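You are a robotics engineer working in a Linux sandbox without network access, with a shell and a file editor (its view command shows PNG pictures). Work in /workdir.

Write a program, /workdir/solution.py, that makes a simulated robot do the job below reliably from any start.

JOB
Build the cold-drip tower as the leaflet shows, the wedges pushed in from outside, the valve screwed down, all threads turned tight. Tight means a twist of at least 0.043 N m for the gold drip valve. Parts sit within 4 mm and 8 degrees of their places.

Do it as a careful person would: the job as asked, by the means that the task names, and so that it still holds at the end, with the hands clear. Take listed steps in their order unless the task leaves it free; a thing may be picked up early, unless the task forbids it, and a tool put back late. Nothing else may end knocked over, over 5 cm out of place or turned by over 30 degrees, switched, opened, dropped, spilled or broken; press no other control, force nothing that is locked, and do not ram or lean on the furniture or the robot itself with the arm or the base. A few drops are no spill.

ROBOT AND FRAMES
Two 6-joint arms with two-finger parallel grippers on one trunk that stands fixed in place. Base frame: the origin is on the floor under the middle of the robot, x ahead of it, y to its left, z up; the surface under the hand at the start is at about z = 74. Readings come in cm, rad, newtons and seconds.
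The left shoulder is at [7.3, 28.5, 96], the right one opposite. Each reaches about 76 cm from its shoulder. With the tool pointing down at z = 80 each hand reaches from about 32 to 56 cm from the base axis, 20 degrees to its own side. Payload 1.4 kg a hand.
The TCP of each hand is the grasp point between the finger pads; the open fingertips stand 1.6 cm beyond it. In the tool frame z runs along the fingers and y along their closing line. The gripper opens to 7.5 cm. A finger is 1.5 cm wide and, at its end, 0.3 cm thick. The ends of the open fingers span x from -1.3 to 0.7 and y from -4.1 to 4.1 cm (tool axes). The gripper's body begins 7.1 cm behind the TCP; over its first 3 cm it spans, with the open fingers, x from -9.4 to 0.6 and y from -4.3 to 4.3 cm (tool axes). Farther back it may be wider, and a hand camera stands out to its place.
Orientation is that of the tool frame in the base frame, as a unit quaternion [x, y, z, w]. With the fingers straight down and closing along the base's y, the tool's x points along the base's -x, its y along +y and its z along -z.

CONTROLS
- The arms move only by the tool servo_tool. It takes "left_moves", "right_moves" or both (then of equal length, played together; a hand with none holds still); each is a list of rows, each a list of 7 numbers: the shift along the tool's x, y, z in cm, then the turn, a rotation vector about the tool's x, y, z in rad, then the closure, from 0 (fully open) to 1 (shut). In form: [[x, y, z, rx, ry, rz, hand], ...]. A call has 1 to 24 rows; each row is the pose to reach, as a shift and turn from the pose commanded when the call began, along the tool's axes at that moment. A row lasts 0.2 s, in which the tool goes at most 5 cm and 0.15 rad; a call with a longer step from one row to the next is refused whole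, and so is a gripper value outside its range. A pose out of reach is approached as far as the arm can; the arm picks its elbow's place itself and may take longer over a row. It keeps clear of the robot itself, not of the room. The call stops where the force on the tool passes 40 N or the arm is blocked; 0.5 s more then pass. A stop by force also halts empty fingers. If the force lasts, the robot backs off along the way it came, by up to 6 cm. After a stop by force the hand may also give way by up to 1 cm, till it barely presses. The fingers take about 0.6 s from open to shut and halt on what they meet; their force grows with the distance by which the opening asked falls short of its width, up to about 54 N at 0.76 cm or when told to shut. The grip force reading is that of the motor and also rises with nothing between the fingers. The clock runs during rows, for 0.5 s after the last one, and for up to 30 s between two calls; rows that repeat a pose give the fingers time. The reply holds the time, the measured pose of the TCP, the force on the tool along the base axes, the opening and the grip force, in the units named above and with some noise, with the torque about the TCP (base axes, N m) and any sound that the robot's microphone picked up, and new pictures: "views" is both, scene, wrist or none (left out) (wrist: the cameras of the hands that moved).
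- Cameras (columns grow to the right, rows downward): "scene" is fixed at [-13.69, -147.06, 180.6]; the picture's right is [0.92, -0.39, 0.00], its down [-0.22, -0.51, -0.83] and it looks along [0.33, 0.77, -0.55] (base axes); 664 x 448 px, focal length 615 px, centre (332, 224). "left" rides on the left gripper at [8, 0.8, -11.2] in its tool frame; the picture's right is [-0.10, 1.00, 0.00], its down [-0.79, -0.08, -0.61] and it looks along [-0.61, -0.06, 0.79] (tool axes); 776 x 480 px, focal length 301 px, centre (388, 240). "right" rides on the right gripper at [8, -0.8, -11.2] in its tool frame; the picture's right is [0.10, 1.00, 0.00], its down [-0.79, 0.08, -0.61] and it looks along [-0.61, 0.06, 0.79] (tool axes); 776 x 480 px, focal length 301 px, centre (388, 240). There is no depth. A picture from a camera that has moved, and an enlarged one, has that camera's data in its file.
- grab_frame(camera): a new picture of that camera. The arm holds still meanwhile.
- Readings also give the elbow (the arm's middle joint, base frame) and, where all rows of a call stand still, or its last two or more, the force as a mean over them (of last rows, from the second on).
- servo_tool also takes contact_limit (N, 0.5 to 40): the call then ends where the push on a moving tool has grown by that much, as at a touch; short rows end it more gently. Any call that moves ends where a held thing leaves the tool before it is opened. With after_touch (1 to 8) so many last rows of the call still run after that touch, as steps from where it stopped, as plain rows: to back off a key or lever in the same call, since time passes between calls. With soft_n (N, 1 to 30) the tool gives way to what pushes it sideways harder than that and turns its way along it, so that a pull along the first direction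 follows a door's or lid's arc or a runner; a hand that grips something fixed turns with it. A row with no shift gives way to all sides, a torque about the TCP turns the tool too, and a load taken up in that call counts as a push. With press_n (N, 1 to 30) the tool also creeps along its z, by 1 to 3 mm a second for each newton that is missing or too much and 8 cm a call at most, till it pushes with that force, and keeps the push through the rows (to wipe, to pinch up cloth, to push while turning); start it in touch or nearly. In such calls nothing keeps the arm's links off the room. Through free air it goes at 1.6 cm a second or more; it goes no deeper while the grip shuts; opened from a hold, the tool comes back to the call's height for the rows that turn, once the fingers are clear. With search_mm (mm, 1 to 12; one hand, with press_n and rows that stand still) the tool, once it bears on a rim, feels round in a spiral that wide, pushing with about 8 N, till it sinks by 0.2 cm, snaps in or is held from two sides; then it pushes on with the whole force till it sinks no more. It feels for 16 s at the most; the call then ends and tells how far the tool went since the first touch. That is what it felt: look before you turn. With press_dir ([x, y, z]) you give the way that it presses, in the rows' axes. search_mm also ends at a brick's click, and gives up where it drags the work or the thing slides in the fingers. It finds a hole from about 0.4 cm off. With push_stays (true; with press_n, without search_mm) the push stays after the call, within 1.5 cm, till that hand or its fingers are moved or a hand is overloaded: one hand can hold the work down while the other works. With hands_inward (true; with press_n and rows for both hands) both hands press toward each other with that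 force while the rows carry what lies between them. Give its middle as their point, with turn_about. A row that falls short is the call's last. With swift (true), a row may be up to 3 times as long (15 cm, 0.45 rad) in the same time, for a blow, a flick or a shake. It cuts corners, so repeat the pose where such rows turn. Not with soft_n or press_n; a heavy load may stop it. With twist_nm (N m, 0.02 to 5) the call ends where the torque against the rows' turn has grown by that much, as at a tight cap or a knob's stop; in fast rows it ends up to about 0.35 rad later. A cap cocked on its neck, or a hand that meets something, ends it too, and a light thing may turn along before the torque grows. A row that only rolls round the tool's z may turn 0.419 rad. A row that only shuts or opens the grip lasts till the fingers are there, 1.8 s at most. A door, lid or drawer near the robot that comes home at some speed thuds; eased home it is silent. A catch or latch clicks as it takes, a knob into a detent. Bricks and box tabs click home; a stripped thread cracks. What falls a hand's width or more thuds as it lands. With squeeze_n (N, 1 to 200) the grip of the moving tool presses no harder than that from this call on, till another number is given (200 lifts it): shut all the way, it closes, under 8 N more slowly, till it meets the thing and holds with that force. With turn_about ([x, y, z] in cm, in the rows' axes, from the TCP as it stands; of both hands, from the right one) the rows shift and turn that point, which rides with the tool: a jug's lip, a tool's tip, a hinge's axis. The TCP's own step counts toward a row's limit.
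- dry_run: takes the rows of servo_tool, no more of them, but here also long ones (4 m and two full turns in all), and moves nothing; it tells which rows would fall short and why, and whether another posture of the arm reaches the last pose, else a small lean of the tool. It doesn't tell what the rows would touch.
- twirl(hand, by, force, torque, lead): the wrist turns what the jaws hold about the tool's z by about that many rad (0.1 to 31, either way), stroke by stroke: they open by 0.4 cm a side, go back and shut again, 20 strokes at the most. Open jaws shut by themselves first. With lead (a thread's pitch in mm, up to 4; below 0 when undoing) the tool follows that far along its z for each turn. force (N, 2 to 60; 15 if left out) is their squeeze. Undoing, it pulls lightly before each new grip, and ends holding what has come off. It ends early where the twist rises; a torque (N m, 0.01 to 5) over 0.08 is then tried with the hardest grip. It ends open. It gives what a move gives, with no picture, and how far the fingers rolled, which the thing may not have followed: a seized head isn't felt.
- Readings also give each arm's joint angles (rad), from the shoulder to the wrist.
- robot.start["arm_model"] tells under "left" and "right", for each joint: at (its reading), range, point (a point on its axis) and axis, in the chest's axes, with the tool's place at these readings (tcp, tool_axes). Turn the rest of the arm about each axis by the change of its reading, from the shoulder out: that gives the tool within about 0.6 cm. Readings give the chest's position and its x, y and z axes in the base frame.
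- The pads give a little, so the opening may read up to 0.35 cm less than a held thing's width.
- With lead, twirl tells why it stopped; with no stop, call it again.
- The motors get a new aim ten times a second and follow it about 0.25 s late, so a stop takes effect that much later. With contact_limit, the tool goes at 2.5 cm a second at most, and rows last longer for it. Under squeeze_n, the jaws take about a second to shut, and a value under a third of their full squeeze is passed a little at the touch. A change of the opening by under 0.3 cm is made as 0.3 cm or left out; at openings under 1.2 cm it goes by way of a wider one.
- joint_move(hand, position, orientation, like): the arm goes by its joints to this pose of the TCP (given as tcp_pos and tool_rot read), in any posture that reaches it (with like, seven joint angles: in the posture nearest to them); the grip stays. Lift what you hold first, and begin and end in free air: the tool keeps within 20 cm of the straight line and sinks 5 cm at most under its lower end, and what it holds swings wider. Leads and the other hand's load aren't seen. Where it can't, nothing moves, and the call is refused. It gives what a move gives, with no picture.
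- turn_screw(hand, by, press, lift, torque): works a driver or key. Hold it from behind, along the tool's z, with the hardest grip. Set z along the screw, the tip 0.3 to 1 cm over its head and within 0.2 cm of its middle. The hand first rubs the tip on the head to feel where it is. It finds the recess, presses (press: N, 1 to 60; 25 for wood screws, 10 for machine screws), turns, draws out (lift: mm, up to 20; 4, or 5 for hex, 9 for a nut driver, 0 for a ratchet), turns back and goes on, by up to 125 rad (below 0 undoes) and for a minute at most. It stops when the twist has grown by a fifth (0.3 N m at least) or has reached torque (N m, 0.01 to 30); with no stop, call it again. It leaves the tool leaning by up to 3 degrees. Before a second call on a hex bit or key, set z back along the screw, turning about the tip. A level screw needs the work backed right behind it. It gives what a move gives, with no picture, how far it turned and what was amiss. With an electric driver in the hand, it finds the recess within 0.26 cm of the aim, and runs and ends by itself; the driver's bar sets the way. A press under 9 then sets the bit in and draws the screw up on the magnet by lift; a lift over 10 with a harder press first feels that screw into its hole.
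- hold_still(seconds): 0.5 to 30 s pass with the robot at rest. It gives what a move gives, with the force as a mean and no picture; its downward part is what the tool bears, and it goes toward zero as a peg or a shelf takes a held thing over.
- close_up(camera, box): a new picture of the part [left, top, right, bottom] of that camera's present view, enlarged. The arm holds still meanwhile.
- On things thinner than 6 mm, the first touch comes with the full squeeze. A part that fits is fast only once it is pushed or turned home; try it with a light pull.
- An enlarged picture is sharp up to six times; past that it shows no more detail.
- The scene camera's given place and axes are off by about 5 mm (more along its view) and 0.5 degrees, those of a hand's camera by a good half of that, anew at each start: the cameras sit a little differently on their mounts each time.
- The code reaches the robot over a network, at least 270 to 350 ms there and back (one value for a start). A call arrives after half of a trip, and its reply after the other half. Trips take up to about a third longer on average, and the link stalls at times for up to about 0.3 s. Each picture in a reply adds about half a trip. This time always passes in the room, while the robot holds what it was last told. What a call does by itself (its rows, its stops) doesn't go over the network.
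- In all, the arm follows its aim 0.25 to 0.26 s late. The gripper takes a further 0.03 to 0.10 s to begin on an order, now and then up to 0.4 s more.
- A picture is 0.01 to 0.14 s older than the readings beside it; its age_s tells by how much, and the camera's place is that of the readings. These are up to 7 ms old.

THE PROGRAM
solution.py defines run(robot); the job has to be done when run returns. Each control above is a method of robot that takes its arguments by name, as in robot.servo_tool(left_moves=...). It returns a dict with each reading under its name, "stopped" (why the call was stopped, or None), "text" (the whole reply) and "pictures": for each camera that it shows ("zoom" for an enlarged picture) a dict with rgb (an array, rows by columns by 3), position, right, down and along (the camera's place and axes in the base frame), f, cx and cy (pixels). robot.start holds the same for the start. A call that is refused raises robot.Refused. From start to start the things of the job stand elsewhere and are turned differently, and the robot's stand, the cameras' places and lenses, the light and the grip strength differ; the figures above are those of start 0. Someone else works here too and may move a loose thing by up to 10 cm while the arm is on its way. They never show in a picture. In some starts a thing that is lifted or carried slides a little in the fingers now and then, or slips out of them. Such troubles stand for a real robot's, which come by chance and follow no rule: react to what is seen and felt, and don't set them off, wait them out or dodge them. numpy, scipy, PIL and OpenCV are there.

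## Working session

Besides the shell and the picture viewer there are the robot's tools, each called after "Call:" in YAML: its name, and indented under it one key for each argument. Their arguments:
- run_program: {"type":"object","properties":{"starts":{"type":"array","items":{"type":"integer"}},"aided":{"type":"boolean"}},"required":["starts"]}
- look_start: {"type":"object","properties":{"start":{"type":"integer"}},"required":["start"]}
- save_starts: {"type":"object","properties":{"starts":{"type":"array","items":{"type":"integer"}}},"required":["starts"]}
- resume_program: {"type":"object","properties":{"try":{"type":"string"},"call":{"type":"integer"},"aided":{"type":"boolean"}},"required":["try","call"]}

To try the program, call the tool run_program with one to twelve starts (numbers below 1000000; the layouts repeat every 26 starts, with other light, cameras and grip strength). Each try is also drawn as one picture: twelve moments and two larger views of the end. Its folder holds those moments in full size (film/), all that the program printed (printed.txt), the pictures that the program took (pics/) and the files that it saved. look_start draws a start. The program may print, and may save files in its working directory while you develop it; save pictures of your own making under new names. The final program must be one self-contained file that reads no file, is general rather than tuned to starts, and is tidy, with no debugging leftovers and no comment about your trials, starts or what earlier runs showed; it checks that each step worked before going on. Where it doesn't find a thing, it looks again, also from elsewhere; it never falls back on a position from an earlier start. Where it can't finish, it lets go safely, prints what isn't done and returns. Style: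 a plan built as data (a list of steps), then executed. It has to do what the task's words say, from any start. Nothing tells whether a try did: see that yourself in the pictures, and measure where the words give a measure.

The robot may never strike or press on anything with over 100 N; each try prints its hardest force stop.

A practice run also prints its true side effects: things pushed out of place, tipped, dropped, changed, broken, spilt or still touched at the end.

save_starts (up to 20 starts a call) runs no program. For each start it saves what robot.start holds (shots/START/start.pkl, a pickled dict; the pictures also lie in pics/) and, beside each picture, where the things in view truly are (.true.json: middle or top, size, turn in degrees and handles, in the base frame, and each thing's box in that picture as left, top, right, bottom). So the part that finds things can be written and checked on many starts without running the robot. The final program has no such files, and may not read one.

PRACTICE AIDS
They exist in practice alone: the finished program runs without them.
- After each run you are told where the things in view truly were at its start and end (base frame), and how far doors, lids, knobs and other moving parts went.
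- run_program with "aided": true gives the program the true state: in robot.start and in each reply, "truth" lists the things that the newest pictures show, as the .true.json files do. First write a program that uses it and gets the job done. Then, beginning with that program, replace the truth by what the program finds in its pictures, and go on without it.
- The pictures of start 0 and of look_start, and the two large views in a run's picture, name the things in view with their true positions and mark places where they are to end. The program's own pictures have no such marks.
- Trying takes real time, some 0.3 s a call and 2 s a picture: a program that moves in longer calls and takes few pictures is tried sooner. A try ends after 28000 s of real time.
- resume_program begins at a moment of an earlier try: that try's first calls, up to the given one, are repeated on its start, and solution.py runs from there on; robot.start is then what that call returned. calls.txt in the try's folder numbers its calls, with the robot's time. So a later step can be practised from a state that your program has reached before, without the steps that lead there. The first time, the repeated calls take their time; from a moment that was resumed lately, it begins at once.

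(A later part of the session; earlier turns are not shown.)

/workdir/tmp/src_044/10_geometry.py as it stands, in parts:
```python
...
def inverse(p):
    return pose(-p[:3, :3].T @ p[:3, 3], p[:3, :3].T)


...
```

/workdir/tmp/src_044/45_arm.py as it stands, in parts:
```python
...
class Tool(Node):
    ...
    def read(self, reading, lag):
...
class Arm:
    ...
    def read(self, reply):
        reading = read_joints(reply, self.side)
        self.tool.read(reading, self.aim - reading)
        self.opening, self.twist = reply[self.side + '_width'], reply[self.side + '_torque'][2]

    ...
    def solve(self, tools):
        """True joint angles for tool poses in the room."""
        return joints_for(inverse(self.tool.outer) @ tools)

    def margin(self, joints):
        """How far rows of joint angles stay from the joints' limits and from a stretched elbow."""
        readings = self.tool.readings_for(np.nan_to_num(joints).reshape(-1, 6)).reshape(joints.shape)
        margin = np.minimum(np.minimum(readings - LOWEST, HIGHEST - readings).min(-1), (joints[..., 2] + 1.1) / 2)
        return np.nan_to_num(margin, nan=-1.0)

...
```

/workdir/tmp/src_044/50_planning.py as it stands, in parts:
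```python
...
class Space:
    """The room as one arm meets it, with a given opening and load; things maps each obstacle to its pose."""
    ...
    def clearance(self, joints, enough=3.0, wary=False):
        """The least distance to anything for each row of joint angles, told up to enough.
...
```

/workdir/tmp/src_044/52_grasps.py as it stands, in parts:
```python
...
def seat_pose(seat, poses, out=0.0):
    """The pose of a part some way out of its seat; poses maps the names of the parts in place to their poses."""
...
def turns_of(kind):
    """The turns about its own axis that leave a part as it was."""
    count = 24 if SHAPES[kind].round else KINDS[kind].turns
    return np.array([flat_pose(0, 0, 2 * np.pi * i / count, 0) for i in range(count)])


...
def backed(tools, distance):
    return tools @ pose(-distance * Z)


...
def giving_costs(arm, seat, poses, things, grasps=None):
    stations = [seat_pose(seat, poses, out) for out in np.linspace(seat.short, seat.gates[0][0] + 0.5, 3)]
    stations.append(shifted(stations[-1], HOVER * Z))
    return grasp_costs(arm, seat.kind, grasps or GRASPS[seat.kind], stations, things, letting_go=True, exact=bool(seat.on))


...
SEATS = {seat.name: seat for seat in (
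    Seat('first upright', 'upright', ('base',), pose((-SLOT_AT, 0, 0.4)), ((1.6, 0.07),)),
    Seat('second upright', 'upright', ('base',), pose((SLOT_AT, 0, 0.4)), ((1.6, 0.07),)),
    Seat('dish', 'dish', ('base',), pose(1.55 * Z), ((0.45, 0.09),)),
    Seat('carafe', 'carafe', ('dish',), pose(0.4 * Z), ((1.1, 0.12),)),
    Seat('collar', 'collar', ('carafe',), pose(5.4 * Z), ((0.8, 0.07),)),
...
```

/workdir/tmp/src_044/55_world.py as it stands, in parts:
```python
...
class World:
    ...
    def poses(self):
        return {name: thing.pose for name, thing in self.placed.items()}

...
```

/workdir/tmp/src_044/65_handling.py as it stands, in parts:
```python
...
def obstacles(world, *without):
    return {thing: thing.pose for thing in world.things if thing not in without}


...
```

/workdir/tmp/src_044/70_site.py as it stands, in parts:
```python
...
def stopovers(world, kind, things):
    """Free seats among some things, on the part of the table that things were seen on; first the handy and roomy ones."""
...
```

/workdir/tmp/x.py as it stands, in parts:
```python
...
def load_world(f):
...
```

View /workdir/tmp/v.png

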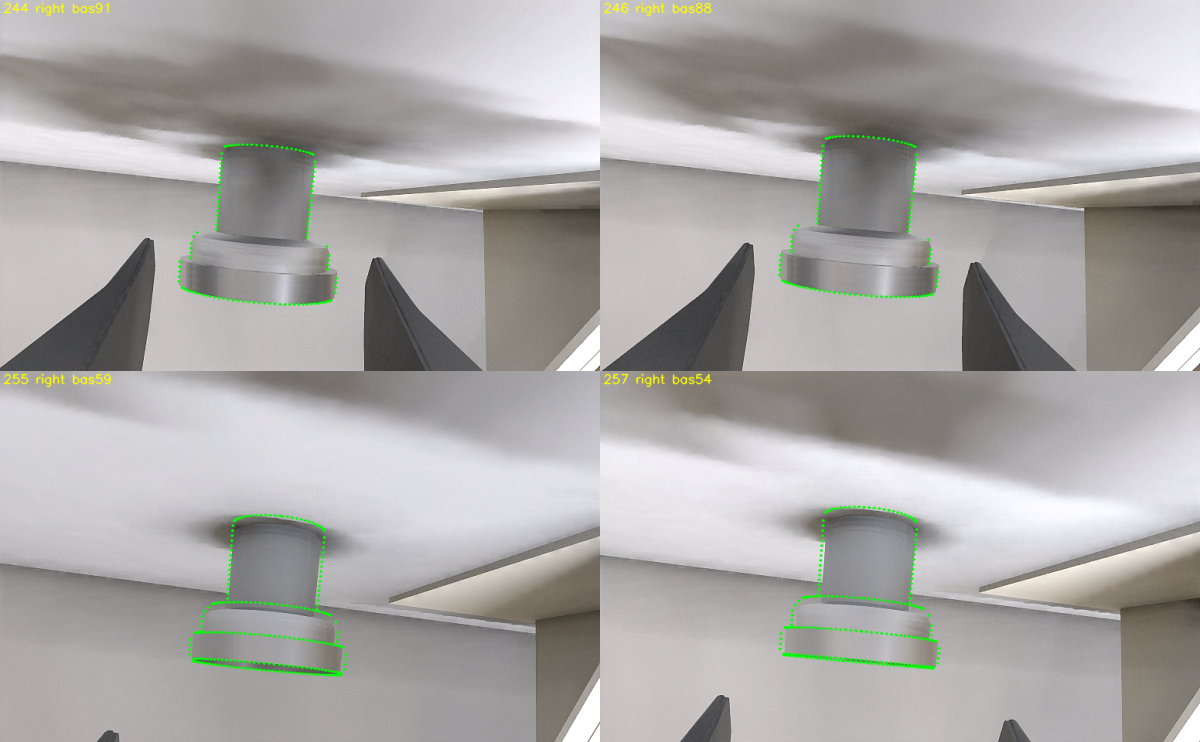

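```bash
cd /workdir && cat src/15_kinematics.py | head -40; cat > tmp/q70.py <<'E'
exec(open('/workdir/tmp/lw.py').read())
w=load_world(glob.glob('/workdir/runs/045_start64/w_1191*')[0])
arm=w.right;thing=arm.held
print(np.round(thing.pose,2),np.round(inverse(thing.local),2),np.round(arm.hold.tool,2),sep='\n')
things=obstacles(w,thing)
for name,hold in(('planned',arm.hold),('true',arm.hold._replace(tool=inverse(thing.local)))):
    c=giving_costs(arm,SEATS['blue glass'],w.poses(),things,[hold])[0];print(name,np.round(c,0))
    seat=SEATS['blue glass'];i=c.argmin()
    T=np.array([seat_pose(seat,w.poses(),o)@turns_of('blue glass')[i]@hold.tool for o in(0,1.5,3.1,4.3)]);T=np.concatenate([T,backed(T[:1],2.5),backed(T[:1],5)])
    J=arm.solve(T);print(np.round(J,2),np.round(arm.margin(J),2),np.round(Space(arm,things,6.4).clearance(np.nan_to_num(J),2.5,True),2))
    seats=list(itertools.islice(stopovers(w,thing.kind,things),100))
    print(len(seats),np.round(sorted(giving_costs(arm,s,{},things,[hold]).min() for s in seats)[:5],1))
E
python3 tmp/q70.py
```

```text
# ---------------------------------------------------------------- kinematics of an arm, from its shoulder

AXES = (2, 1, 1, 1, 0, 2)
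LINKS = np.array([(0, 0, 0), (2.01, 0, 0), (0, 0, 26.4), (24.49, 0, 6.0), (0, 0, -7.38), (0, 0, 0)])
FLANGE = pose((-4.405, 0, -16.645), np.diag([-1.0, 1.0, -1.0]))
LOWEST = np.array([-2.5, -1.536, -1.536, -3.107, -1.536, -2.059])
HIGHEST = np.array([2.5, 2.059, 1.483, -0.035, 1.536, 2.059])


def chain(joints):
    """The frames of the six links and the tool, for each row of joint angles."""
    joints = np.reshape(joints, (-1, 6))
    frames = np.tile(np.eye(4), (len(joints), 7, 1, 1))
    frames[:, :6, :3, 3], frames[:, 6] = LINKS, FLANGE
    cosine, sine = np.cos(joints), np.sin(joints)
    for i, axis in enumerate(AXES):
        a, b = (axis + 1) % 3, (axis + 2) % 3
        frames[:, i, a, a] = frames[:, i, b, b] = cosine[:, i]
        frames[:, i, b, a], frames[:, i, a, b] = sine[:, i], -sine[:, i]
    for i in range(1, 7):
        frames[:, i] = frames[:, i - 1] @ frames[:, i]
    return frames


def joints_for(tools):
    """The joint angles, elbow up, for tool poses; not numbers where a pose is beyond the arm's length."""
    wrist = tools @ inverse(FLANGE)
    bearing = np.arctan2(wrist[..., 1, 3], wrist[..., 0, 3])
    cosine, sine = np.cos(bearing)[..., None], np.sin(bearing)[..., None]
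    onward = cosine * wrist[..., 0, :] + sine * wrist[..., 1, :]
    sideways = cosine * wrist[..., 1, :] - sine * wrist[..., 0, :]
    pitch = np.arctan2(onward[..., 2], wrist[..., 2, 2])
    out = onward[..., 3] - LINKS[4, 2] * np.sin(pitch) - LINKS[1, 0]
    up = wrist[..., 2, 3] - LINKS[4, 2] * np.cos(pitch)
    upper, lower, span = LINKS[2, 2], np.linalg.norm(LINKS[3]), np.hypot(out, up)
    with np.errstate(invalid='ignore'):
        shoulder = np.arctan2(out, up) - np.arccos((upper ** 2 + span ** 2 - lower ** 2) / (2 * upper * span))
        elbow = np.arccos((span ** 2 - upper ** 2 - lower ** 2) / (2 * upper * lower)) - np.arctan2(LINKS[3, 0], LINKS[3, 2])
[[ -0.05  -0.12   0.99  41.81]
 [  0.26   0.96   0.13 -26.34]
 [ -0.96   0.26  -0.02  79.45]
 [  0.     0.     0.     1.  ]]
[[-0.   -0.    1.   -1.02]
 [ 0.    1.    0.    0.02]
 [-1.    0.   -0.    4.7 ]
 [ 0.    0.    0.    1.  ]]
[[-0.    0.    1.   -1.  ]
 [ 0.    1.    0.    0.  ]
 [-1.    0.   -0.    4.65]
 [ 0.    0.    0.    1.  ]]
planned [119. 119. 118.  16. 219. 219. 219. 219. 219. 219. 219. 219. 219. 219. 219. 219. 219. 219. 219. 219. 219. 219.  22.  19.]
[[ 0.02 -0.29  1.37 -2.64  1.1  -0.01]
 [ 0.02 -0.37  1.33 -2.52  1.1  -0.01]
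 [ 0.02 -0.45  1.29 -2.39  1.1  -0.01]
 [ 0.02 -0.5   1.25 -2.31  1.1  -0.01]
 [-0.1  -0.35  1.4  -2.6   1.23  0.  ]
 [-0.24 -0.4   1.42 -2.55  1.37  0.01]] [0.11 0.15 0.19 0.23 0.08 0.06] [-0.25  0.6   1.5   1.5  -0.11  0.7 ]
73 [106.8 106.8 106.8 106.8 106.8]
true [117. 118. 116.  15. 219. 219. 219. 219. 219. 219. 219. 219. 219. 219. 219. 219. 219. 219. 219. 219. 219. 219.  21.  17.]
[[ 0.02 -0.3   1.37 -2.62  1.11  0.  ]
 [ 0.02 -0.38  1.33 -2.49  1.11  0.  ]
 [ 0.02 -0.46  1.28 -2.37  1.11  0.  ]
 [ 0.02 -0.5   1.25 -2.29  1.11  0.  ]
 [-0.1  -0.36  1.4  -2.57  1.23  0.01]
 [-0.24 -0.42  1.41 -2.51  1.37  0.03]] [0.12 0.16 0.2  0.24 0.09 0.07] [-0.22  0.64  1.5   1.5  -0.1   0.68]
73 [106.8 106.8 106.8 106.8 106.8]
```

```bash
cd /workdir && cat src/35_finding.py; sed -n 185,211p src/20_shapes.py
```

```text
# ---------------------------------------------------------------- finding things on the table

Kind = namedtuple('Kind', 'count stuff turns')
Kind.__doc__ = "How many there are, what they look made of, and how often they look the same in a full turn."
KINDS = {
    'leaflet': Kind(1, 'paper', 1), 'base': Kind(1, 'wood', 2), 'long shelf': Kind(1, 'wood', 2),
    'short shelf': Kind(1, 'wood', 2), 'rack': Kind(1, 'warm', 2), 'upright': Kind(2, 'wood', 2),
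    'stand': Kind(1, 'warm', 4), 'blue glass': Kind(1, 'blue', 0), 'dish': Kind(1, 'gold', 0), 'lid': Kind(1, 'wood', 0),
    'rest': Kind(1, 'warm', 2), 'valve': Kind(1, 'warm', 1), 'wedge': Kind(2, 'warm', 1), 'collar': Kind(1, 'white', 0),
    'spreader': Kind(1, 'white', 0), 'basket': Kind(1, 'steel', 0), 'brewing glass': Kind(1, 'glass', 0),
    'carafe': Kind(1, 'glass', 0),
}
SHELVES = ('long shelf', 'short shelf')
LOOK_ALIKE = (SHELVES, ('lid', 'dish', 'basket', 'collar', 'spreader', 'brewing glass', 'carafe'))
TABLE_LOW, TABLE_HIGH = np.array([15, -80]), np.array([88, 66])
# The lean in degrees and the height of things as they lie.
USUAL = {'valve': (84, 0.48), 'leaflet': (31.5, 0), 'upright': (0, 0.4), 'short shelf': (0, 0.7), 'long shelf': (0, 0.7)}
TIPPED = {'blue glass': (90, 2.8), 'carafe': (90, 2.5), 'brewing glass': (70, 1.7), 'basket': (73, 1.55), 'collar': (38, 0.8)}
RACK_PITCH, KNOB = 9.0, 8.2
WHITE_MIDDLES = {'collar': 1.1, 'spreader': 2.0}
LEAST_SUPPORT = {'base': 0.65, 'long shelf': 0.68, 'short shelf': 0.68, 'rack': 0.6, 'blue glass': 0.42, 'brewing glass': 0.42, 'carafe': 0.42,
                 'leaflet': 0.66, 'basket': 0.5, 'wedge': 0.5, 'valve': 0.5, 'spreader': 0.5}


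def resting(kind, x, y, yaw, tipped=False):
    """The pose of a thing that lies in its usual way, or tipped over, with its middle over a spot."""
    lean, height = TIPPED[kind] if tipped else USUAL.get(kind, (0, 0))
    rotation = turn(Z * yaw) @ turn(Y * lean * DEG)
    return pose((*((x, y) - (rotation @ SHAPES[kind].middle)[:2]), TABLE + height), rotation)


def is_tipped(kind, where):
    return kind in TIPPED and lean_of(where) > 0.5


def resting_doubt(kind, where, shift=1.0, yaw=0.2):
    """How far a thing that rests on the table may be from its usual pose."""
    if is_tipped(kind, where):
        return doubt(shift, 0.05, 0.1, 0.2, where[:3, :3] @ SHAPES[kind].middle)
    rise, lean = {'valve': (0.04, 0.07), 'leaflet': (1.5, 0.05), 'upright': (0.03, 0.006), 'short shelf': (0.6, 0.1),
                  'long shelf': (0.6, 0.1)}.get(kind, (0.01, 0.002))
    pivot = where[:3, :3] @ (KNOB * Z if kind == 'valve' else SHAPES[kind].middle * (1, 1, 0))
    return doubt(shift, lean, rise, yaw if KINDS[kind].turns else 1e-3, pivot)


def readings(kind, where, fallen=False):
    """A pose and those that look like it: a shelf may lean, a wedge point another way, a vessel that has fallen lie any way."""
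    middle = carry(where, SHAPES[kind].middle)
    if kind in SHELVES:
        return [about(middle, roll * where[:3, 0]) @ where for roll in (0, -0.27, 0.27)]
    if fallen and kind in TIPPED:
        return [where] + [resting(kind, *middle[:2], step * np.pi / 6, tipped=step > 0) for step in range(13)]
    return [about(carry(where, -X), Z * quarter * np.pi / 2) @ where for quarter in range(4 if kind == 'wedge' else 1)]


def ramp(values, low, high):
    return np.clip((values - low) / (high - low), 0, 1)


def stuffs(view):
    """For each kind of stuff, how much each pixel of the halved picture looks like it, judged against the table."""
    if 'stuffs' not in view.levels:
        red, green, blue = cv2.split(2 * np.log(view.level(2)))
        light, warmth = (red + green + blue) / 3, red - blue
        bare = (np.abs(warmth) < 0.22) & (view.mask[::2, ::2] == 0)
        bare &= light > np.percentile(np.append(light[bare], 0), 70) - 0.5
        for width in (0.1, 0.06, 0.04):
            sums = cv2.resize(np.dstack([light, warmth, 0 * light + 1]) * (bare[..., None] + np.float32(1e-4)), None, fx=0.125,
                              fy=0.125, interpolation=cv2.INTER_AREA)
            sums = cv2.resize(cv2.GaussianBlur(sums, (0, 0), width * sums.shape[1]), light.shape[::-1])
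            lighter, warmer = light - sums[..., 0] / sums[..., 2], warmth - sums[..., 1] / sums[..., 2]
            bare &= (np.abs(lighter) < 2.5 * width) & (np.abs(warmer) < 0.04 + width / 2)
        warm, cold = ramp(warmer, 0.05, 0.2), ramp(-warmer, 0.06, 0.2)
        plain = 1 - np.maximum(ramp(warmer, 0.12, 0.25), cold)
        view.levels['stuffs'] = {
            'table': plain * (1 - warm) * ramp(lighter, -0.45, -0.25) * ramp(lighter, 0.25, 0.12), 'warm': warm, 'blue': cold,
            'wood': np.maximum(warm, ramp(-lighter, 0.15, 0.4) * ramp(warmer, -0.03, 0.05)) * ramp(lighter, 0.05, -0.1),
            'gold': np.maximum(ramp(warmer, 0.3, 0.7), ramp(lighter, 0.1, 0.25)), 'white': plain * ramp(lighter, 0.03, 0.12),
            'steel': plain * ramp(np.abs(lighter), 0.08, 0.25), 'paper': 0 * cold + 1,
            'glass': plain * ramp(-lighter, 0.02, 0.08) * ramp(lighter, -0.7, -0.4)}
    return view.levels['stuffs']


def patches(view, shape, where, most=70):
    """Points, level with a thing's middle, that show inside its outline and in a ring around it."""
    middle = carry(where, shape.middle)
    lens = {'rgb': np.zeros((64, 64, 3)), 'cx': 32.5, 'cy': 32.5}
    ray = middle - view.camera[:3, 3]
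    lens['f'] = 30 * np.linalg.norm(ray) / (shape.radius + 1.3)
    sketch = View(lens, pose(view.camera[:3, 3], turn(swing(Z, unit(ray)))))
    for piece in shape.pieces:
        sketch.cover(carry(where, piece), sketch.mask)
    sketch.mask[:3], sketch.mask[32, 32] = 0, 1
    away = cv2.distanceTransform(1 - sketch.mask, cv2.DIST_L2, 3) * (shape.radius + 1.3) / 30
    found = [np.argwhere(part)[:, ::-1] for part in (away == 0, (away > 0.25) & (away < 1.3))]
    return [sketch.on_level(pixels[np.linspace(0, len(pixels) - 1, most).astype(int)], middle[2]) for pixels in found]


def sampled(view, stuff, points, taken, unknown):
    """How much the picture looks like a stuff at these points."""
    pixels = view.project(points)[0]
    columns, rows = np.moveaxis(np.clip(pixels, 0, view.size - 1).astype(int), -1, 0)
    known = (np.abs(pixels - view.size / 2) < view.size / 2).all(-1) & (taken[rows, columns] == 0)
    return np.where(known, stuffs(view)[stuff][rows // 2, columns // 2], unknown)


def likeness(view, kind, where, shifts, taken):
    """For each shift of a thing's pose, how much its inside looks like its stuff, and its surroundings like the table."""
    inside, around = (points + shifts[:, None] for points in patches(view, SHAPES[kind], where))
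    return sampled(view, KINDS[kind].stuff, inside, taken, 0.35).mean(1), sampled(view, 'table', around, taken, 0.5).mean(1)


def sightings(view, kind, taken, tipped=False, most=4):
    """The likeliest poses of a thing in a view, by its outline and colour; taken marks what is explained already."""
    shape, (_, stuff, turns) = SHAPES[kind], KINDS[kind]
    lying = resting(kind, 0, 0, 0, tipped)
    width, length = np.sort(np.abs(lying[:2, :3]) @ (shape.high - shape.low))
    step = {'rest': 0.6, 'valve': 0.4}.get(kind, np.clip(width / 7, 0.35, 1.0) if turns else 0.4)
    yaws = np.linspace(0, 2 * np.pi / turns, int(1.3 * length / step / turns), endpoint=False) if turns else [0.0]
    yaws = np.arange(-3, 4) * 0.05 if kind == 'leaflet' else np.arange(16) * np.pi / 8 if tipped else yaws
    xs, ys = np.mgrid[TABLE_LOW[0]:TABLE_HIGH[0]:step, TABLE_LOW[1]:TABLE_HIGH[1]:step]
    spots = np.dstack([xs, ys, np.full(xs.shape, carry(lying, shape.middle)[2])])
    depth, window = view.project(spots)[1], (int(width / step) | 1,) * 2
    filled = cv2.blur(sampled(view, stuff, spots, taken, 0), window)
    around = cv2.blur(sampled(view, 'table', spots, taken, 0.4), np.multiply(window, 3))
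    spots = spots[(filled > (0.12 if kind == 'rest' else 0.3)) & (around > (0.45 if width < 3 else 0.2))
                  & (depth > 8) & (depth < view.focal * width / 5)]
    cells, found = np.floor(unit(spots - view.camera[:3, 3])[:, :2] * 3.5), [np.zeros((0, 4))]
    for cell in np.unique(cells, axis=0):
        there = spots[(cells == cell).all(1)]
        starts, shifts = [resting(kind, *there.mean(0)[:2], yaw, tipped) for yaw in yaws], there - there.mean(0)
        scores = np.array([np.prod(likeness(view, kind, start, shifts, taken), 0) for start in starts])
        if tipped or len(yaws) < 8 and turns < 2:
            scale = 2 ** int(np.clip(np.log2(0.9 * step * view.focal / view.project(there.mean(0))[1]), 0, 3))
            scores = np.sqrt(scores) * [1.4 * match(view, shape, start, shifts, scale) for start in starts]
        found.append(np.column_stack([scores.max(0), there[:, :2], np.take(yaws, scores.argmax(0))]))
    found, result = np.vstack(found), []
    while len(found) and len(result) < most and found[:, 0].max() > 0.25:
        best = found[found[:, 0].argmax()]
        result.append(resting(kind, *best[1:]))
        found = found[np.linalg.norm(found[:, 1:3] - best[1:3], axis=1) > max(width, length / 3) * 0.8]
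    return result


LOWER_SHOULDER, UPPER_SHOULDER = 11.2, 20.7
SHAPES = {
    'base': board(10.5, 5.5, 2.0, 1.565, 0.35, 3.02, 1.55),
    'upright': upright(),
    'short shelf': board(9.0, 2.9, 1.2, 1.865, 0, 2.18, 0),
    'long shelf': board(10.5, 2.9, 1.2, 1.165, 0, 2.18, 0),
    'wedge': wedge(),
    'dish': turned([(0, 0), (2.8, 0), (2.9, 0.1), (2.9, 1.48), (2.74, 1.48), (2.66, 0.4), (0, 0.4)], (3, 4, 5)),
    'carafe': turned([(0, 0), (2.26, 0), (2.5, 0.29), (2.5, 4.06), (2.27, 4.54), (1.98, 5.14), (1.7, 5.44), (1.7, 6.2), (1.44, 6.2),
                      (1.44, 5.44), (2.3, 4.0), (2.3, 0.4), (0, 0.4)], (7, 8), clear=True),
    'collar': turned([(1.0, 0), (1.3, 0), (1.35, 0.8), (2.4, 0.86), (2.4, 1.9), (2.3, 1.9), (0.98, 1.1)], (4, 6)),
    'brewing glass': turned(glass(5.3), (1, 3, 5, 6, 8, 9), clear=True),
    'basket': turned([(0, 0), (1.6, 0), (1.6, 2.8), (2.2, 2.8), (2.45, 3.1), (2.45, 3.84), (2.8, 3.84), (2.8, 4.7), (2.76, 4.7),
                      (2.76, 4.05), (2.3, 4.05), (2.38, 3.3), (1.51, 2.91), (1.51, 0.3), (0, 0.3)], (7, 10, 11, 12, 13)),
    'spreader': turned([(0, 0), (2.45, 0), (2.45, 0.3), (0.6, 0.3), (0.6, 0.8), (0.78, 0.9), (0.78, 1.8), (0.55, 2.0), (0, 2.0)], (2,)),
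    'blue glass': turned(glass(7.5), (1, 3, 5, 6), clear=True),
    'lid': turned([(0.48, 0), (2.45, 0), (2.47, 0.72), (2.8, 0.72), (2.8, 1.63), (2.68, 1.75), (0.54, 1.75), (0.48, 1.65)], (4, 6)),
    'valve': turned([(0, 0), (0.15, 0), (0.3, 0.74), (0.3, 7.0), (0.87, 7.0), (0.87, 7.6), (1.3, 7.6), (1.3, 8.72), (0.9, 8.9), (0, 8.9)],
                    (4, 6, 7)),
    'rack': Shape([box(-7.5, 7.5, 4.0, 0, 1.95)], lines=box_lines(-7.5, 7.5, 4.0, 0, 1.95)),
    'rest': shelf_rest(),
    'leaflet': Shape([box(0, 0.3, 21.0, 0, 29.7)], lines=loop([(0, -21.0, 0), (0, 21.0, 0), (0, 21.0, 29.7), (0, -21.0, 29.7)])),
    'stand': Shape([box(-2.8, 2.8, 2.8, 0, 0.9), box(-1.29, 1.29, 1.29, 0.9, 8.15)], rings=[(0.4, 8.15)],
                   lines=box_lines(-2.8, 2.8, 2.8, 0, 0.9) + box_lines(-1.29, 1.29, 1.29, 0.9, 8.15)),
}
```

```bash
cd /workdir && cat src/55_world.py src/60_hands.py
```

```text
# ---------------------------------------------------------------- watching the table

def camera_pose(picture):
    axes = np.array([picture['right'], picture['down'], picture['along']]).T
    return pose(picture['position'], Rotation.from_matrix(axes).as_matrix())


class Camera(Node):
    def __init__(self, name, picture, belief, parent, local, covariance):
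        super().__init__(belief, parent, local, covariance)
        self.name = name
        self.lens = {'rgb': np.zeros_like(picture['rgb']), **{key: picture[key] for key in ('f', 'cx', 'cy')}}


class Thing(Node):
    SLOT_PLAY = np.diag([1.0, 1.5, 0.2, 0.3, 1.3, 1.0]) ** 2
    SLOT_HOLD = np.diag(np.array([0.25, 0.15, 0.04, 0.007, 1.0, 0.06]) ** -2)

    def __init__(self, belief, kind, where, covariance):
        super().__init__(belief, None, where, covariance)
        self.kind, self.shape, self.slot = kind, SHAPES[kind], None
        self.first_ray, self.credit, self.certain = None, 0.0, False

    def loosen(self, covariance):
        """Adds doubt; an upright that stands in its slot can do little else than lean along the tower."""
        axes = np.kron(np.eye(2), self.pose[:3, :3])
        super().loosen(covariance if self.slot is None else covariance[4, 4] * axes @ self.SLOT_PLAY @ axes.T)

    def jostle(self):
        """Allows for a part's being brushed by the next; an upright then falls back to how it rests in its slot."""
        self.loosen(doubt(0.015, 0.0015))
        if self.slot is not None:
            slope = np.eye(len(self.belief.covariance))[self.part]
            self.belief.update(slope, self.SLOT_HOLD, self.SLOT_HOLD @ difference(self.slot, self.local))

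    def witness(self, view, support):
        """Notes a fit; a thing is certain once it has fitted well and has been seen from two sides."""
        self.credit = max(self.credit, support)
        needed = 0.42 if self.shape.clear else 0.88 if self.kind in ('leaflet', 'rack') else 0.7
        self.certain = self.certain or self.shows_anew(view) and self.credit > needed

    def shows_anew(self, view):
        """Whether a view could make the thing certain, by showing it from another side than it was found from."""
        return not self.certain and unit(self.middle - view.camera[:3, 3]) @ self.first_ray < 0.97

    @property
    def middle(self):
        return carry(self.pose, self.shape.middle)

    @property
    def corners(self):
        return carry(self.pose, self.shape.corners)

    def surroundings(self, gap=1.5):
        return carry(self.pose, self.shape.corners + gap * np.sign(self.shape.corners - self.shape.middle))


class World:
    """The robot and the things around it, as far as they are known."""

    def __init__(self, robot):
        self.robot, self.belief, self.things, self.placed = robot, Belief(), [], {}
        self.random, self.attempt, self.fallen = np.random.default_rng(0), 0, set()
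        self.arms = self.left, self.right = [Arm(self, side, robot.start) for side in ('left', 'right')]
        self.last_seen, self.site, self.area, picture = {}, None, None, robot.start['pictures']['scene']
        self.scene = Camera('scene', picture, self.belief, None, camera_pose(picture), doubt(0.7, 0.008))

    def call(self, control, **arguments):
        reply = getattr(self.robot, control)(**arguments)
        for arm in self.arms if 'left_joint angles' in reply else ():
            arm.read(reply)
        return reply

    def other(self, arm):
        return self.left if arm is self.right else self.right

    def all(self, kind):
        return [thing for thing in self.things if thing.kind == kind]

    def poses(self):
        return {name: thing.pose for name, thing in self.placed.items()}

    def forget(self, thing):
        """Drops a thing that is not where it was; the rack and the uprights in it go together."""
        racked = [other for other in self.things if other.kind in ('rack', 'upright') and not other.parent]
        for lost in racked if thing in racked else [thing]:
            self.things.remove(lost)
            self.last_seen[lost.kind] = lost.middle

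    def missing(self):
        """The kinds of which not all are known for certain."""
        return [kind for kind in KINDS if sum(thing.certain for thing in self.all(kind)) < KINDS[kind].count]

    def within(self, points, beyond=0.0):
        """Whether points lie over the part of the table that things were seen on."""
        return (np.abs(points[..., :2] - self.area.mean(0)) < np.ptp(self.area, axis=0) / 2 + beyond).all((-1, -2))

    def strays(self, where):
        """Whether a pose lies too far to the side of the known things to be on their table."""
        if self.area is not None:
            return not self.within(where[None, :3, 3], 18.0)
        return len(self.things) > 10 and abs(where[1, 3] - np.median([thing.middle[1] for thing in self.things])) > 70

    def view(self, camera, picture):
        """A view with the robot's own parts marked as standing in the way."""
        for arm in self.arms:
            if arm.camera is camera:
                arm.read_picture(picture)
        view = View(picture, camera.pose)
        view.source = camera
        for arm in self.arms:
            if arm.camera is camera:
                pieces = [[*FINGER_BACK[:2], *FINGER_PAD[:3], (-2.6, 0, -1.125)],
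                          [*FINGER_BACK[1:], (0.65, 0, -7), (-9.9, 0, -5.1), (-9.9, 2.3, -7), (-2.6, 0, -1.125)]]
                for half in [half for piece in pieces for half in np.split(both_fingers(piece, arm.opening), 2)]:
                    view.cover(carry(arm.pose, half), view.mask)
                view.cover(carry(arm.pose, list(itertools.product((-9.6, 0.9), (-5.2, 5.2), (-5.9, -14)))), view.mask)
                view.mask = cv2.dilate(view.mask, np.ones((5 + 2 * int(view.focal / 300),) * 2, np.uint8))
            else:
                centres, radii = arm.balls(arm.joints)
                view.balls = np.vstack([view.balls, np.column_stack([centres[0], np.maximum(radii, 0.3) + 0.1])])
        return view

    def picture(self, camera, points=None, most=4.0):
        """A new view, enlarged on these points."""
        whole = View(camera.lens, camera.pose)
        pixels = np.clip(whole.project(points)[0] if points is not None else [(0, 0), whole.size], 0, whole.size)
        share = np.clip(((pixels.max(0) - pixels.min(0) + 16) / whole.size).max(), 1 / most, 1)
        if share > 0.85:
            return self.view(camera, self.call('grab_frame', camera=camera.name)['pictures'][camera.name])
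        corner = np.clip((pixels.max(0) + pixels.min(0) - share * whole.size) / 2, 0, (1 - share) * whole.size)
        return self.close_up(camera, [*corner, *(corner + share * whole.size)])

    def close_up(self, camera, part):
        return self.view(camera, self.call('close_up', camera=camera.name, box=[int(value) for value in part])['pictures']['zoom'])

    def fit(self, view, shape, where, covariance, ignored=None):
        """Fits a shape whose pose, as the view's camera sees it, has this covariance."""
        view.camera = view.source.pose
        view.solids = [(thing.shape, thing.pose) for thing in self.things if thing is not ignored] + [(DECK, np.eye(4))]
        ray = unit(carry(where, shape.middle) - view.camera[:3, 3])
        slopes = np.array([np.hstack([np.eye(3), -skew(offset)]) for offset in shape.corners @ where[:3, :3].T])
        slopes = (np.eye(3) - np.outer(ray, ray)) @ slopes
        reach = 2.2 * np.sqrt(np.trace(slopes @ covariance @ slopes.swapaxes(1, 2), axis1=1, axis2=2).mean())
        prior = np.linalg.inv(covariance + 1e-8 * np.eye(6))
        if reach < 0.7:
            return fit_pose(view, shape, where, prior, reach / 2), prior
        span = 0 if shape.round and lean_of(where) < 0.5 else min(int(np.sqrt(covariance[5, 5]) * shape.radius * 4), 6)
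        return search(view, shape, where, prior, min(reach, 8.0), np.arange(-span, span + 1) * 0.45 / shape.radius), prior

    def observe(self, view, thing, leeway, least):
        """Corrects the belief by a thing's edges if they have the least support.

        Tells that support, or None if the thing is out of sight or shows too little for how much its place is in doubt."""
        where = thing.pose
        slope = thing.slope(where[:3, 3]) - view.source.slope(where[:3, 3])
        expected = slope @ self.belief.covariance @ slope.T
        moved = leeway ** 2 * doubt(0.12, 0.012, pivot=thing.middle - where[:3, 3])
        fit, prior = self.fit(view, thing.shape, where, expected + moved, thing)
        if fit.length < (2 if fit.share > 0.1 else 6):
            return None
        if fit.support < least:
            return fit.support
        spread = np.sqrt(np.trace(expected[:3, :3]))
        if spread > 2.5 and (fit.support - 0.4) * fit.length < 2 * spread:
            return None
        pull = (fit.information + prior) @ difference(fit.pose, where)
        tight = expected @ np.linalg.inv(np.eye(6) + fit.information @ expected)
        if pull @ (np.linalg.inv(fit.information + prior) - tight) @ pull > 20:
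            seen_from_aside = isinstance(thing.parent, Tool) and thing.parent is not view.source.parent
            thing.loosen(moved / (9 if seen_from_aside else 1))
            if seen_from_aside:
                thing.parent.unsettle(0.004 * leeway)
            elif isinstance(thing.parent, Thing):
                thing.parent.loosen(leeway ** 2 * doubt(0.12, 1e-3, rise=1e-3, yaw=0.012))
        self.belief.update(slope, fit.information, pull)
        if fit.share > (0.27 if thing.kind == 'rest' else 0.4):
            thing.witness(view, fit.support)
        return fit.support

    def follow(self, view, thing, leeways=(1, 3, 7), lenience=0.0):
        """Observes a thing with more and more leeway for its having moved; a fit farther off has to be clearly better.

        Tells whether it was seen, or None if it is out of sight."""
        least = 0.4 if thing.shape.clear or thing.kind == 'basket' else 0.5
        needed = least - lenience
        for leeway in leeways:
            support = self.observe(view, thing, leeway, needed)
            if support is None or support >= needed:
                return None if support is None else True
            needed = max(needed, least + 0.06, support + 0.16)
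        return False

    def evidence(self, view, thing):
        """How much of a thing's outline a view shows where it should be, or -1 if it shows too little of that place."""
        slope = thing.slope(thing.pose[:3, 3]) - view.source.slope(thing.pose[:3, 3])
        fit = self.fit(view, thing.shape, thing.pose, slope @ self.belief.covariance @ slope.T + doubt(0.25, 0.005, yaw=0.03), thing)[0]
        return fit.support if fit.share > 0.3 else -1.0

    def misread(self, view, thing):
        """Whether a view is fitted clearly better by another reading of a thing's pose, or by the other shelf."""
        kinds = [thing.kind] + [kind for kind in SHELVES if thing.kind in SHELVES and kind != thing.kind]
        first, *others = (self.fit(view, SHAPES[kind], start, resting_doubt(kind, start, 0.2, 0.05) / len(kinds) ** 4, thing)[0]
                          for kind in kinds for start in readings(kind, thing.pose, kind in self.fallen))
        return any(fit.support > first.support + 0.1 and fit.support * fit.length > 1.1 * first.support * first.length for fit in others)

    def landmarks(self, view, most=8, besides=()):
        """Corrects the belief by the solid things that show best in a view; tells whether most were where they should be."""
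        def shown(thing):
            pixels, depth = view.project(carry(thing.pose, thing.shape.points[::8]))
            return view.shows(pixels).sum() / depth.mean() * (3 if thing.kind == 'base' else 1)

        plain = [thing for thing in self.things if not thing.shape.clear and thing.kind != 'leaflet' and thing not in besides]
        seen = [self.follow(view, thing, (1,)) for thing in sorted(filter(shown, plain), key=shown, reverse=True)[:most]]
        return seen.count(False) <= max(seen.count(True), 1)

    def find_fingers(self, arm):
        """Calibrates a hand camera's mount by the outline of the fingers."""
        lines = [pair for line in (FINGER_BACK[:3], FINGER_PAD) for pair in zip(line, line[1:])] + [(FINGER_BACK[0], FINGER_PAD[0])]
        shape = Shape([box(-1, 1, 1, -1, 1)], lines=both_fingers(lines, arm.opening), clear=True)
        view = self.picture(arm.camera, carry(arm.pose, list(itertools.product((0.65,), (-6, 6), (2.5, -4)))))
        view.mask[:], view.balls, where = 0, view.balls[:0], arm.pose
        prior = np.linalg.inv(arm.tool.doubt_from(arm.camera, where[:3, 3]))
        fit = search(view, shape, where, prior, 1.2)
        if fit.support > 0.6:
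            slope = arm.tool.slope(where[:3, 3]) - arm.camera.slope(where[:3, 3])
            self.belief.update(slope, fit.information, (fit.information + prior) @ difference(fit.pose, where))
        return fit.support > 0.6

    def explained(self, view):
        """A mask of what the robot and the known things cover in a view."""
        taken = view.mask.copy()
        for thing in self.things:
            for piece in thing.shape.pieces:
                view.cover(carry(thing.pose, piece), taken)
        pixels, depths = view.project(view.balls[:, :3])
        for pixel, depth, radius in zip(pixels, depths, view.balls[:, 3]):
            if depth > 2 * radius:
                cv2.circle(taken, np.clip(pixel, -2e4, 2e4).astype(int).tolist(), int(radius * view.focal / depth), 1, -1)
        return cv2.dilate(taken, np.ones((3, 3), np.uint8))

    def try_kind(self, view, kind, where, shift):
        """Fits a kind of thing near a resting pose; tells the fit and how much speaks for it, 0 if it is not there."""
        shape, slope = SHAPES[kind], view.source.slope(where[:3, 3])
        covariance = np.diag(np.diag(slope @ self.belief.covariance @ slope.T) * (0, 0, 1, 1, 1, 0))
        fit = self.fit(view, shape, where, covariance + resting_doubt(kind, where, shift, shift / shape.radius))[0]
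        inside, around = likeness(view, kind, fit.pose, np.zeros((1, 3)), self.explained(view))
        plausible = inside[0] > (0.2 if shape.clear else 0.38) and around[0] > (0.75 if kind == 'wedge' and fit.support < 0.67 else 0.45)
        enough = 0.27 if kind == 'rest' and fit.support > 0.85 else 0.45
        plausible = (plausible or shape.radius > 7 and fit.support > 0.72) and fit.share > enough
        if KINDS[kind].stuff == 'white':
            middle = sampled(view, 'white', carry(fit.pose, WHITE_MIDDLES[kind] * Z), view.mask, 0)
            plausible = plausible and (middle > 0.5) == (kind == 'spreader')
        plausible = plausible and fit.support > LEAST_SUPPORT.get(kind, 0.55) and self.vacant(kind, fit.pose)
        return fit, (fit.support - 0.4) * fit.length * plausible

    def free_rack_slots(self):
        """The poses in which an upright that is not known of could stand in the rack."""
        slots = [resting('upright', *carry(rack.pose, side * RACK_PITCH / 2 * X)[:2], yaw_of(rack.pose))
                 for rack in self.all('rack') for side in (-1, 1)]
        return [slot for slot in slots if self.vacant('upright', slot)]

    def guesses(self, view, kind):
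        if kind == 'upright':
            return self.free_rack_slots()
        postures = (False, True) if kind in self.fallen and kind in TIPPED else (False,)
        return [guess for tipped in postures for guess in sightings(view, kind, self.explained(view), tipped)]

    def scan(self, view, kinds):
        """Looks for missing things in a view and confirms each by a close picture."""
        for kind in [kind for kind in kinds if kind in self.missing()]:
            shape = SHAPES[kind]
            view.camera, view.solids = view.source.pose, []
            for guess in self.guesses(view, kind):
                if kind in self.missing() and self.vacant(kind, guess) and not self.strays(guess):
                    fit = self.try_kind(view, kind, guess, 0.5)[0]
                    if fit.support > LEAST_SUPPORT.get(kind, 0.55) - 0.15 and fit.share > 0.25:
                        around = carry(fit.pose, shape.corners + 1.5 * np.sign(shape.corners - shape.middle))
                        self.confirm(self.picture(view.source, around, 6.0), kind, fit.pose)

    def vacant(self, kind, where):
        """Whether no known thing fills the place."""
        inner = carry(where, SHAPES[kind].hull)
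        return all((thing.shape.distance(carry(inverse(thing.pose), inner)) < -0.3).mean() < 0.15 and
                   np.linalg.norm(thing.middle - carry(where, SHAPES[kind].middle)) > (0.5 if 'rest' in (kind, thing.kind) else 2.5)
                   for thing in self.things)

    def confirm(self, view, kind, where):
        """Takes a sighting in, as the kind of thing that fits the view best."""
        pixel = view.project(carry(where, SHAPES[kind].middle))[0]
        options = []
        for rival in next((group for group in LOOK_ALIKE if kind in group), [kind]):
            tipped = rival == kind and is_tipped(kind, where)
            spot = view.on_level(pixel, carry(resting(rival, 0, 0, 0, tipped), SHAPES[rival].middle)[2])
            for start in readings(rival, resting(rival, *spot[:2], yaw_of(where), tipped), rival in self.fallen):
                options.append((rival, *self.try_kind(view, rival, start, 0.3 if rival == kind else 0.6)))
        kind, fit, merit = max(options, key=lambda option: option[2])
        for thing in self.all(kind):
            if merit > 0 and KINDS[kind].count == 1 and fit.support > thing.credit + 0.1 and not thing.parent:
                self.things.remove(thing)
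        if merit > 0 and kind in self.missing():
            usual = resting(kind, *carry(fit.pose, SHAPES[kind].middle)[:2], yaw_of(fit.pose), is_tipped(kind, fit.pose))
            thing = Thing(self.belief, kind, usual, resting_doubt(kind, usual, 4.0))
            slope = thing.slope(usual[:3, 3]) - view.source.slope(usual[:3, 3])
            self.belief.update(slope, fit.information, fit.information @ difference(fit.pose, usual))
            thing.first_ray, thing.credit = unit(thing.middle - view.camera[:3, 3]), fit.support
            thing.certain = kind == 'leaflet' and fit.support > 0.9
            self.things += [thing] * (not self.misread(view, thing))
            for rack in self.all('rack') if kind == 'upright' and fit.support > 0.75 else ():
                rack.certain = np.linalg.norm((rack.middle - thing.middle)[:2]) < RACK_PITCH

    def second_looks(self, view):
        """Looks closely at the uncertain things that a view shows from a new side, and drops those that others make needless."""
        for thing in self.things:
            if thing.shows_anew(view) and view.shows(view.project(thing.corners)[0]).mean() > 0.45:
                self.follow(self.picture(view.source, thing.surroundings(), 6.0), thing, (1, 2))
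        mistaken = [thing for thing in self.things if thing.kind in SHELVES and thing.credit < 0.85 and self.misread(view, thing)]
        mistaken += [b for a, b in itertools.combinations(self.things, 2) if a.kind == b.kind and np.linalg.norm(a.middle - b.middle) < 1.5]
        self.things = [thing for thing in self.things if thing.parent or not (self.strays(thing.pose) or thing in mistaken)]
        self.things = [thing for thing in self.things if thing.certain or thing.kind in self.missing()]

    def search_with(self, camera):
        """Scans all that a camera sees: the whole picture, then, for small things, its parts."""
        whole = self.picture(camera)
        self.landmarks(whole)
        self.second_looks(whole)
        self.scan(whole, KINDS)
        for corner in itertools.product((0, 0.32, 0.64), repeat=2):
            small = [kind for kind in self.missing() if SHAPES[kind].radius < 7]
            pixels = (corner + np.mgrid[0:0.36:6j, 0:0.36:6j].reshape(2, -1).T) * (whole.size - 1)
            spots = whole.on_level(pixels, TABLE)[:, :2]
            useful = ((spots > TABLE_LOW) & (spots < TABLE_HIGH)).all(1) & whole.shows(pixels, 0)
            if small and useful.mean() > 0.2:
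                self.scan(self.close_up(camera, [*pixels[0], *pixels[-1]]), small)


# ---------------------------------------------------------------- moving about

def space_for(arm, without=(), opening=None):
    """The room as it is now, for an arm with what it holds."""
    world = arm.world
    things = {thing: thing.pose for thing in world.things if thing is not arm.held and thing not in without}
    return Space(arm, things, opening, load_of(arm), world.other(arm))


def travel(arm, joints):
    if np.isnan(joints).any():
        raise Trouble(f'the {arm.side} arm cannot reach there')
    try:
        way = space_for(arm).route(joints, 0.08)
    except Blocked:
        back_away(arm, least=7)
        arm.snags.append(arm.tool.outer @ chain(joints)[0, 6])
        way = space_for(arm).route(joints, 0.025)
    for via in way:
        if np.abs(via - arm.joints).max() > 0.03:
            arm.swing_to(via)


def apart(arm, joints, other, other_joints):
    """The least distance between two arms over rows of their joint angles."""
    (centres, radii), (other_centres, other_radii) = arm.balls(joints), other.balls(other_joints)
    return (cdist(np.vstack(centres), np.vstack(other_centres)) - np.tile(radii, len(centres))[:, None]
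            - np.tile(other_radii, len(other_centres))).min()


def park(arm):
    travel(arm, np.array([arm.outward * 1.1, -0.3, 0.45, -0.45, 0, 0]))


def make_room(arm, postures):
    """Parks the other arm if it is near an arm's way to some postures."""
    other, postures = arm.world.other(arm), np.nan_to_num(np.reshape(postures, (-1, 6)))
    if apart(other, other.joints, arm, np.vstack([np.linspace(arm.joints, postures[0], 4)[1:], postures])) < 12:
        park(other)


LOOKOUTS = ((32, 46, 96, 5, 6), (36, 34, 96, 20, 38), (32, 10, 96, -70, 22), (24, 40, 96, 5, -10), (44, 58, 102, 35, 30),
            (30, 30, 98, -95, 5), (44, 14, 98, -20, 22))


def lookout(arm, spot):
    """A high posture from which the hand's camera sees a part of the arm's side of the table; it varies from attempt to attempt."""
    x, y, z, heading, tilt = spot + bool(arm.world.attempt) * arm.world.random.uniform((-4, -7, 0, -30, -10), (0, 7, 4, 30, 10))
    return arm.solve(pose((x, y * arm.outward, z), tool_axes(heading * arm.outward * DEG, tilt * DEG)))


def search_from_lookouts(world, least=0):
    """Takes each arm's camera to its lookouts, to the least number of them or until all things are known."""
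    for arm in world.arms:
        park(arm)
    if world.missing():
        world.search_with(world.scene)
    for number, spot in enumerate(LOOKOUTS):
        for arm in world.arms:
            joints = lookout(arm, spot)
            if (number < least or world.missing()) and arm.margin(joints[None])[0] > 0:
                make_room(arm, joints)
                if space_for(arm).clearance(joints)[0] > 2.5:
                    travel(arm, joints)
                    world.search_with(arm.camera)


def look_again(world, kind, attempt):
    """Looks for a lost thing: first from where the cameras are, then from the lookouts, at last also for its having fallen."""
    if attempt > 1:
        world.fallen.add(kind)
    if attempt:
        return search_from_lookouts(world)
    spot = world.last_seen.get(kind, np.zeros(3))
    for camera in sorted([arm.camera for arm in world.arms], key=lambda eye: np.linalg.norm(eye.pose[:3, 3] - spot))[:1] + [world.scene]:
        if kind in world.missing():
            world.search_with(camera)


def find_lost(world):
    """Looks for whatever has left its place, so that nothing is set down on it."""
    for kind, attempt in itertools.product(list(world.last_seen), range(2)):
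        if len(world.all(kind)) < KINDS[kind].count:
            look_again(world, kind, attempt)


def assume_rest(world):
    """A rest that does not show is taken to lie square under the raised shelves."""
    raised = [thing for thing in world.things if thing.kind.endswith('shelf') and thing.pose[2, 3] > TABLE + 0.4]
    if raised:
        where = resting('rest', *np.mean([shelf.middle[:2] for shelf in raised], axis=0), yaw_of(raised[0].pose) + np.pi / 2)
        world.things.append(Thing(world.belief, 'rest', where, resting_doubt('rest', where, 2.0)))
        world.things[-1].certain = True


def survey(world):
    """Finds all things and calibrates the arms on them."""
    for arm in world.arms:
        arm.resync()
        world.find_fingers(arm)
    world.scan(world.picture(world.scene), ['leaflet', 'base', *SHELVES, 'rack', 'upright'])
    search_from_lookouts(world, least=2)
    if len(world.missing()) > 3 + 2 * world.attempt:
        world.things = [thing for thing in world.things if thing.certain or thing.kind in ('rack', 'upright') and thing.credit > 0.8]
        for arm in world.arms:
            arm.tool.start_over()
        raise Trouble('the cameras do not agree on where the parts are')
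    for kind in GRASPS:
        if len(world.all(kind)) < KINDS[kind].count and (world.attempt < 2 or kind in ('base', 'upright')):
            world.things = [thing for thing in world.things if thing.kind != 'rack' or world.all('upright')]
            raise Trouble(f'the {kind} is not to be seen')
    for leaflet in world.all('leaflet'):
        leaflet.certain = True
    if not world.all('rest'):
        assume_rest(world)
    found = [carry(thing.pose, thing.shape.hull)[:, :2] for thing in world.things if thing.certain and thing.kind != 'leaflet']
    world.area = np.percentile(np.vstack(found), (0, 100), axis=0)
```

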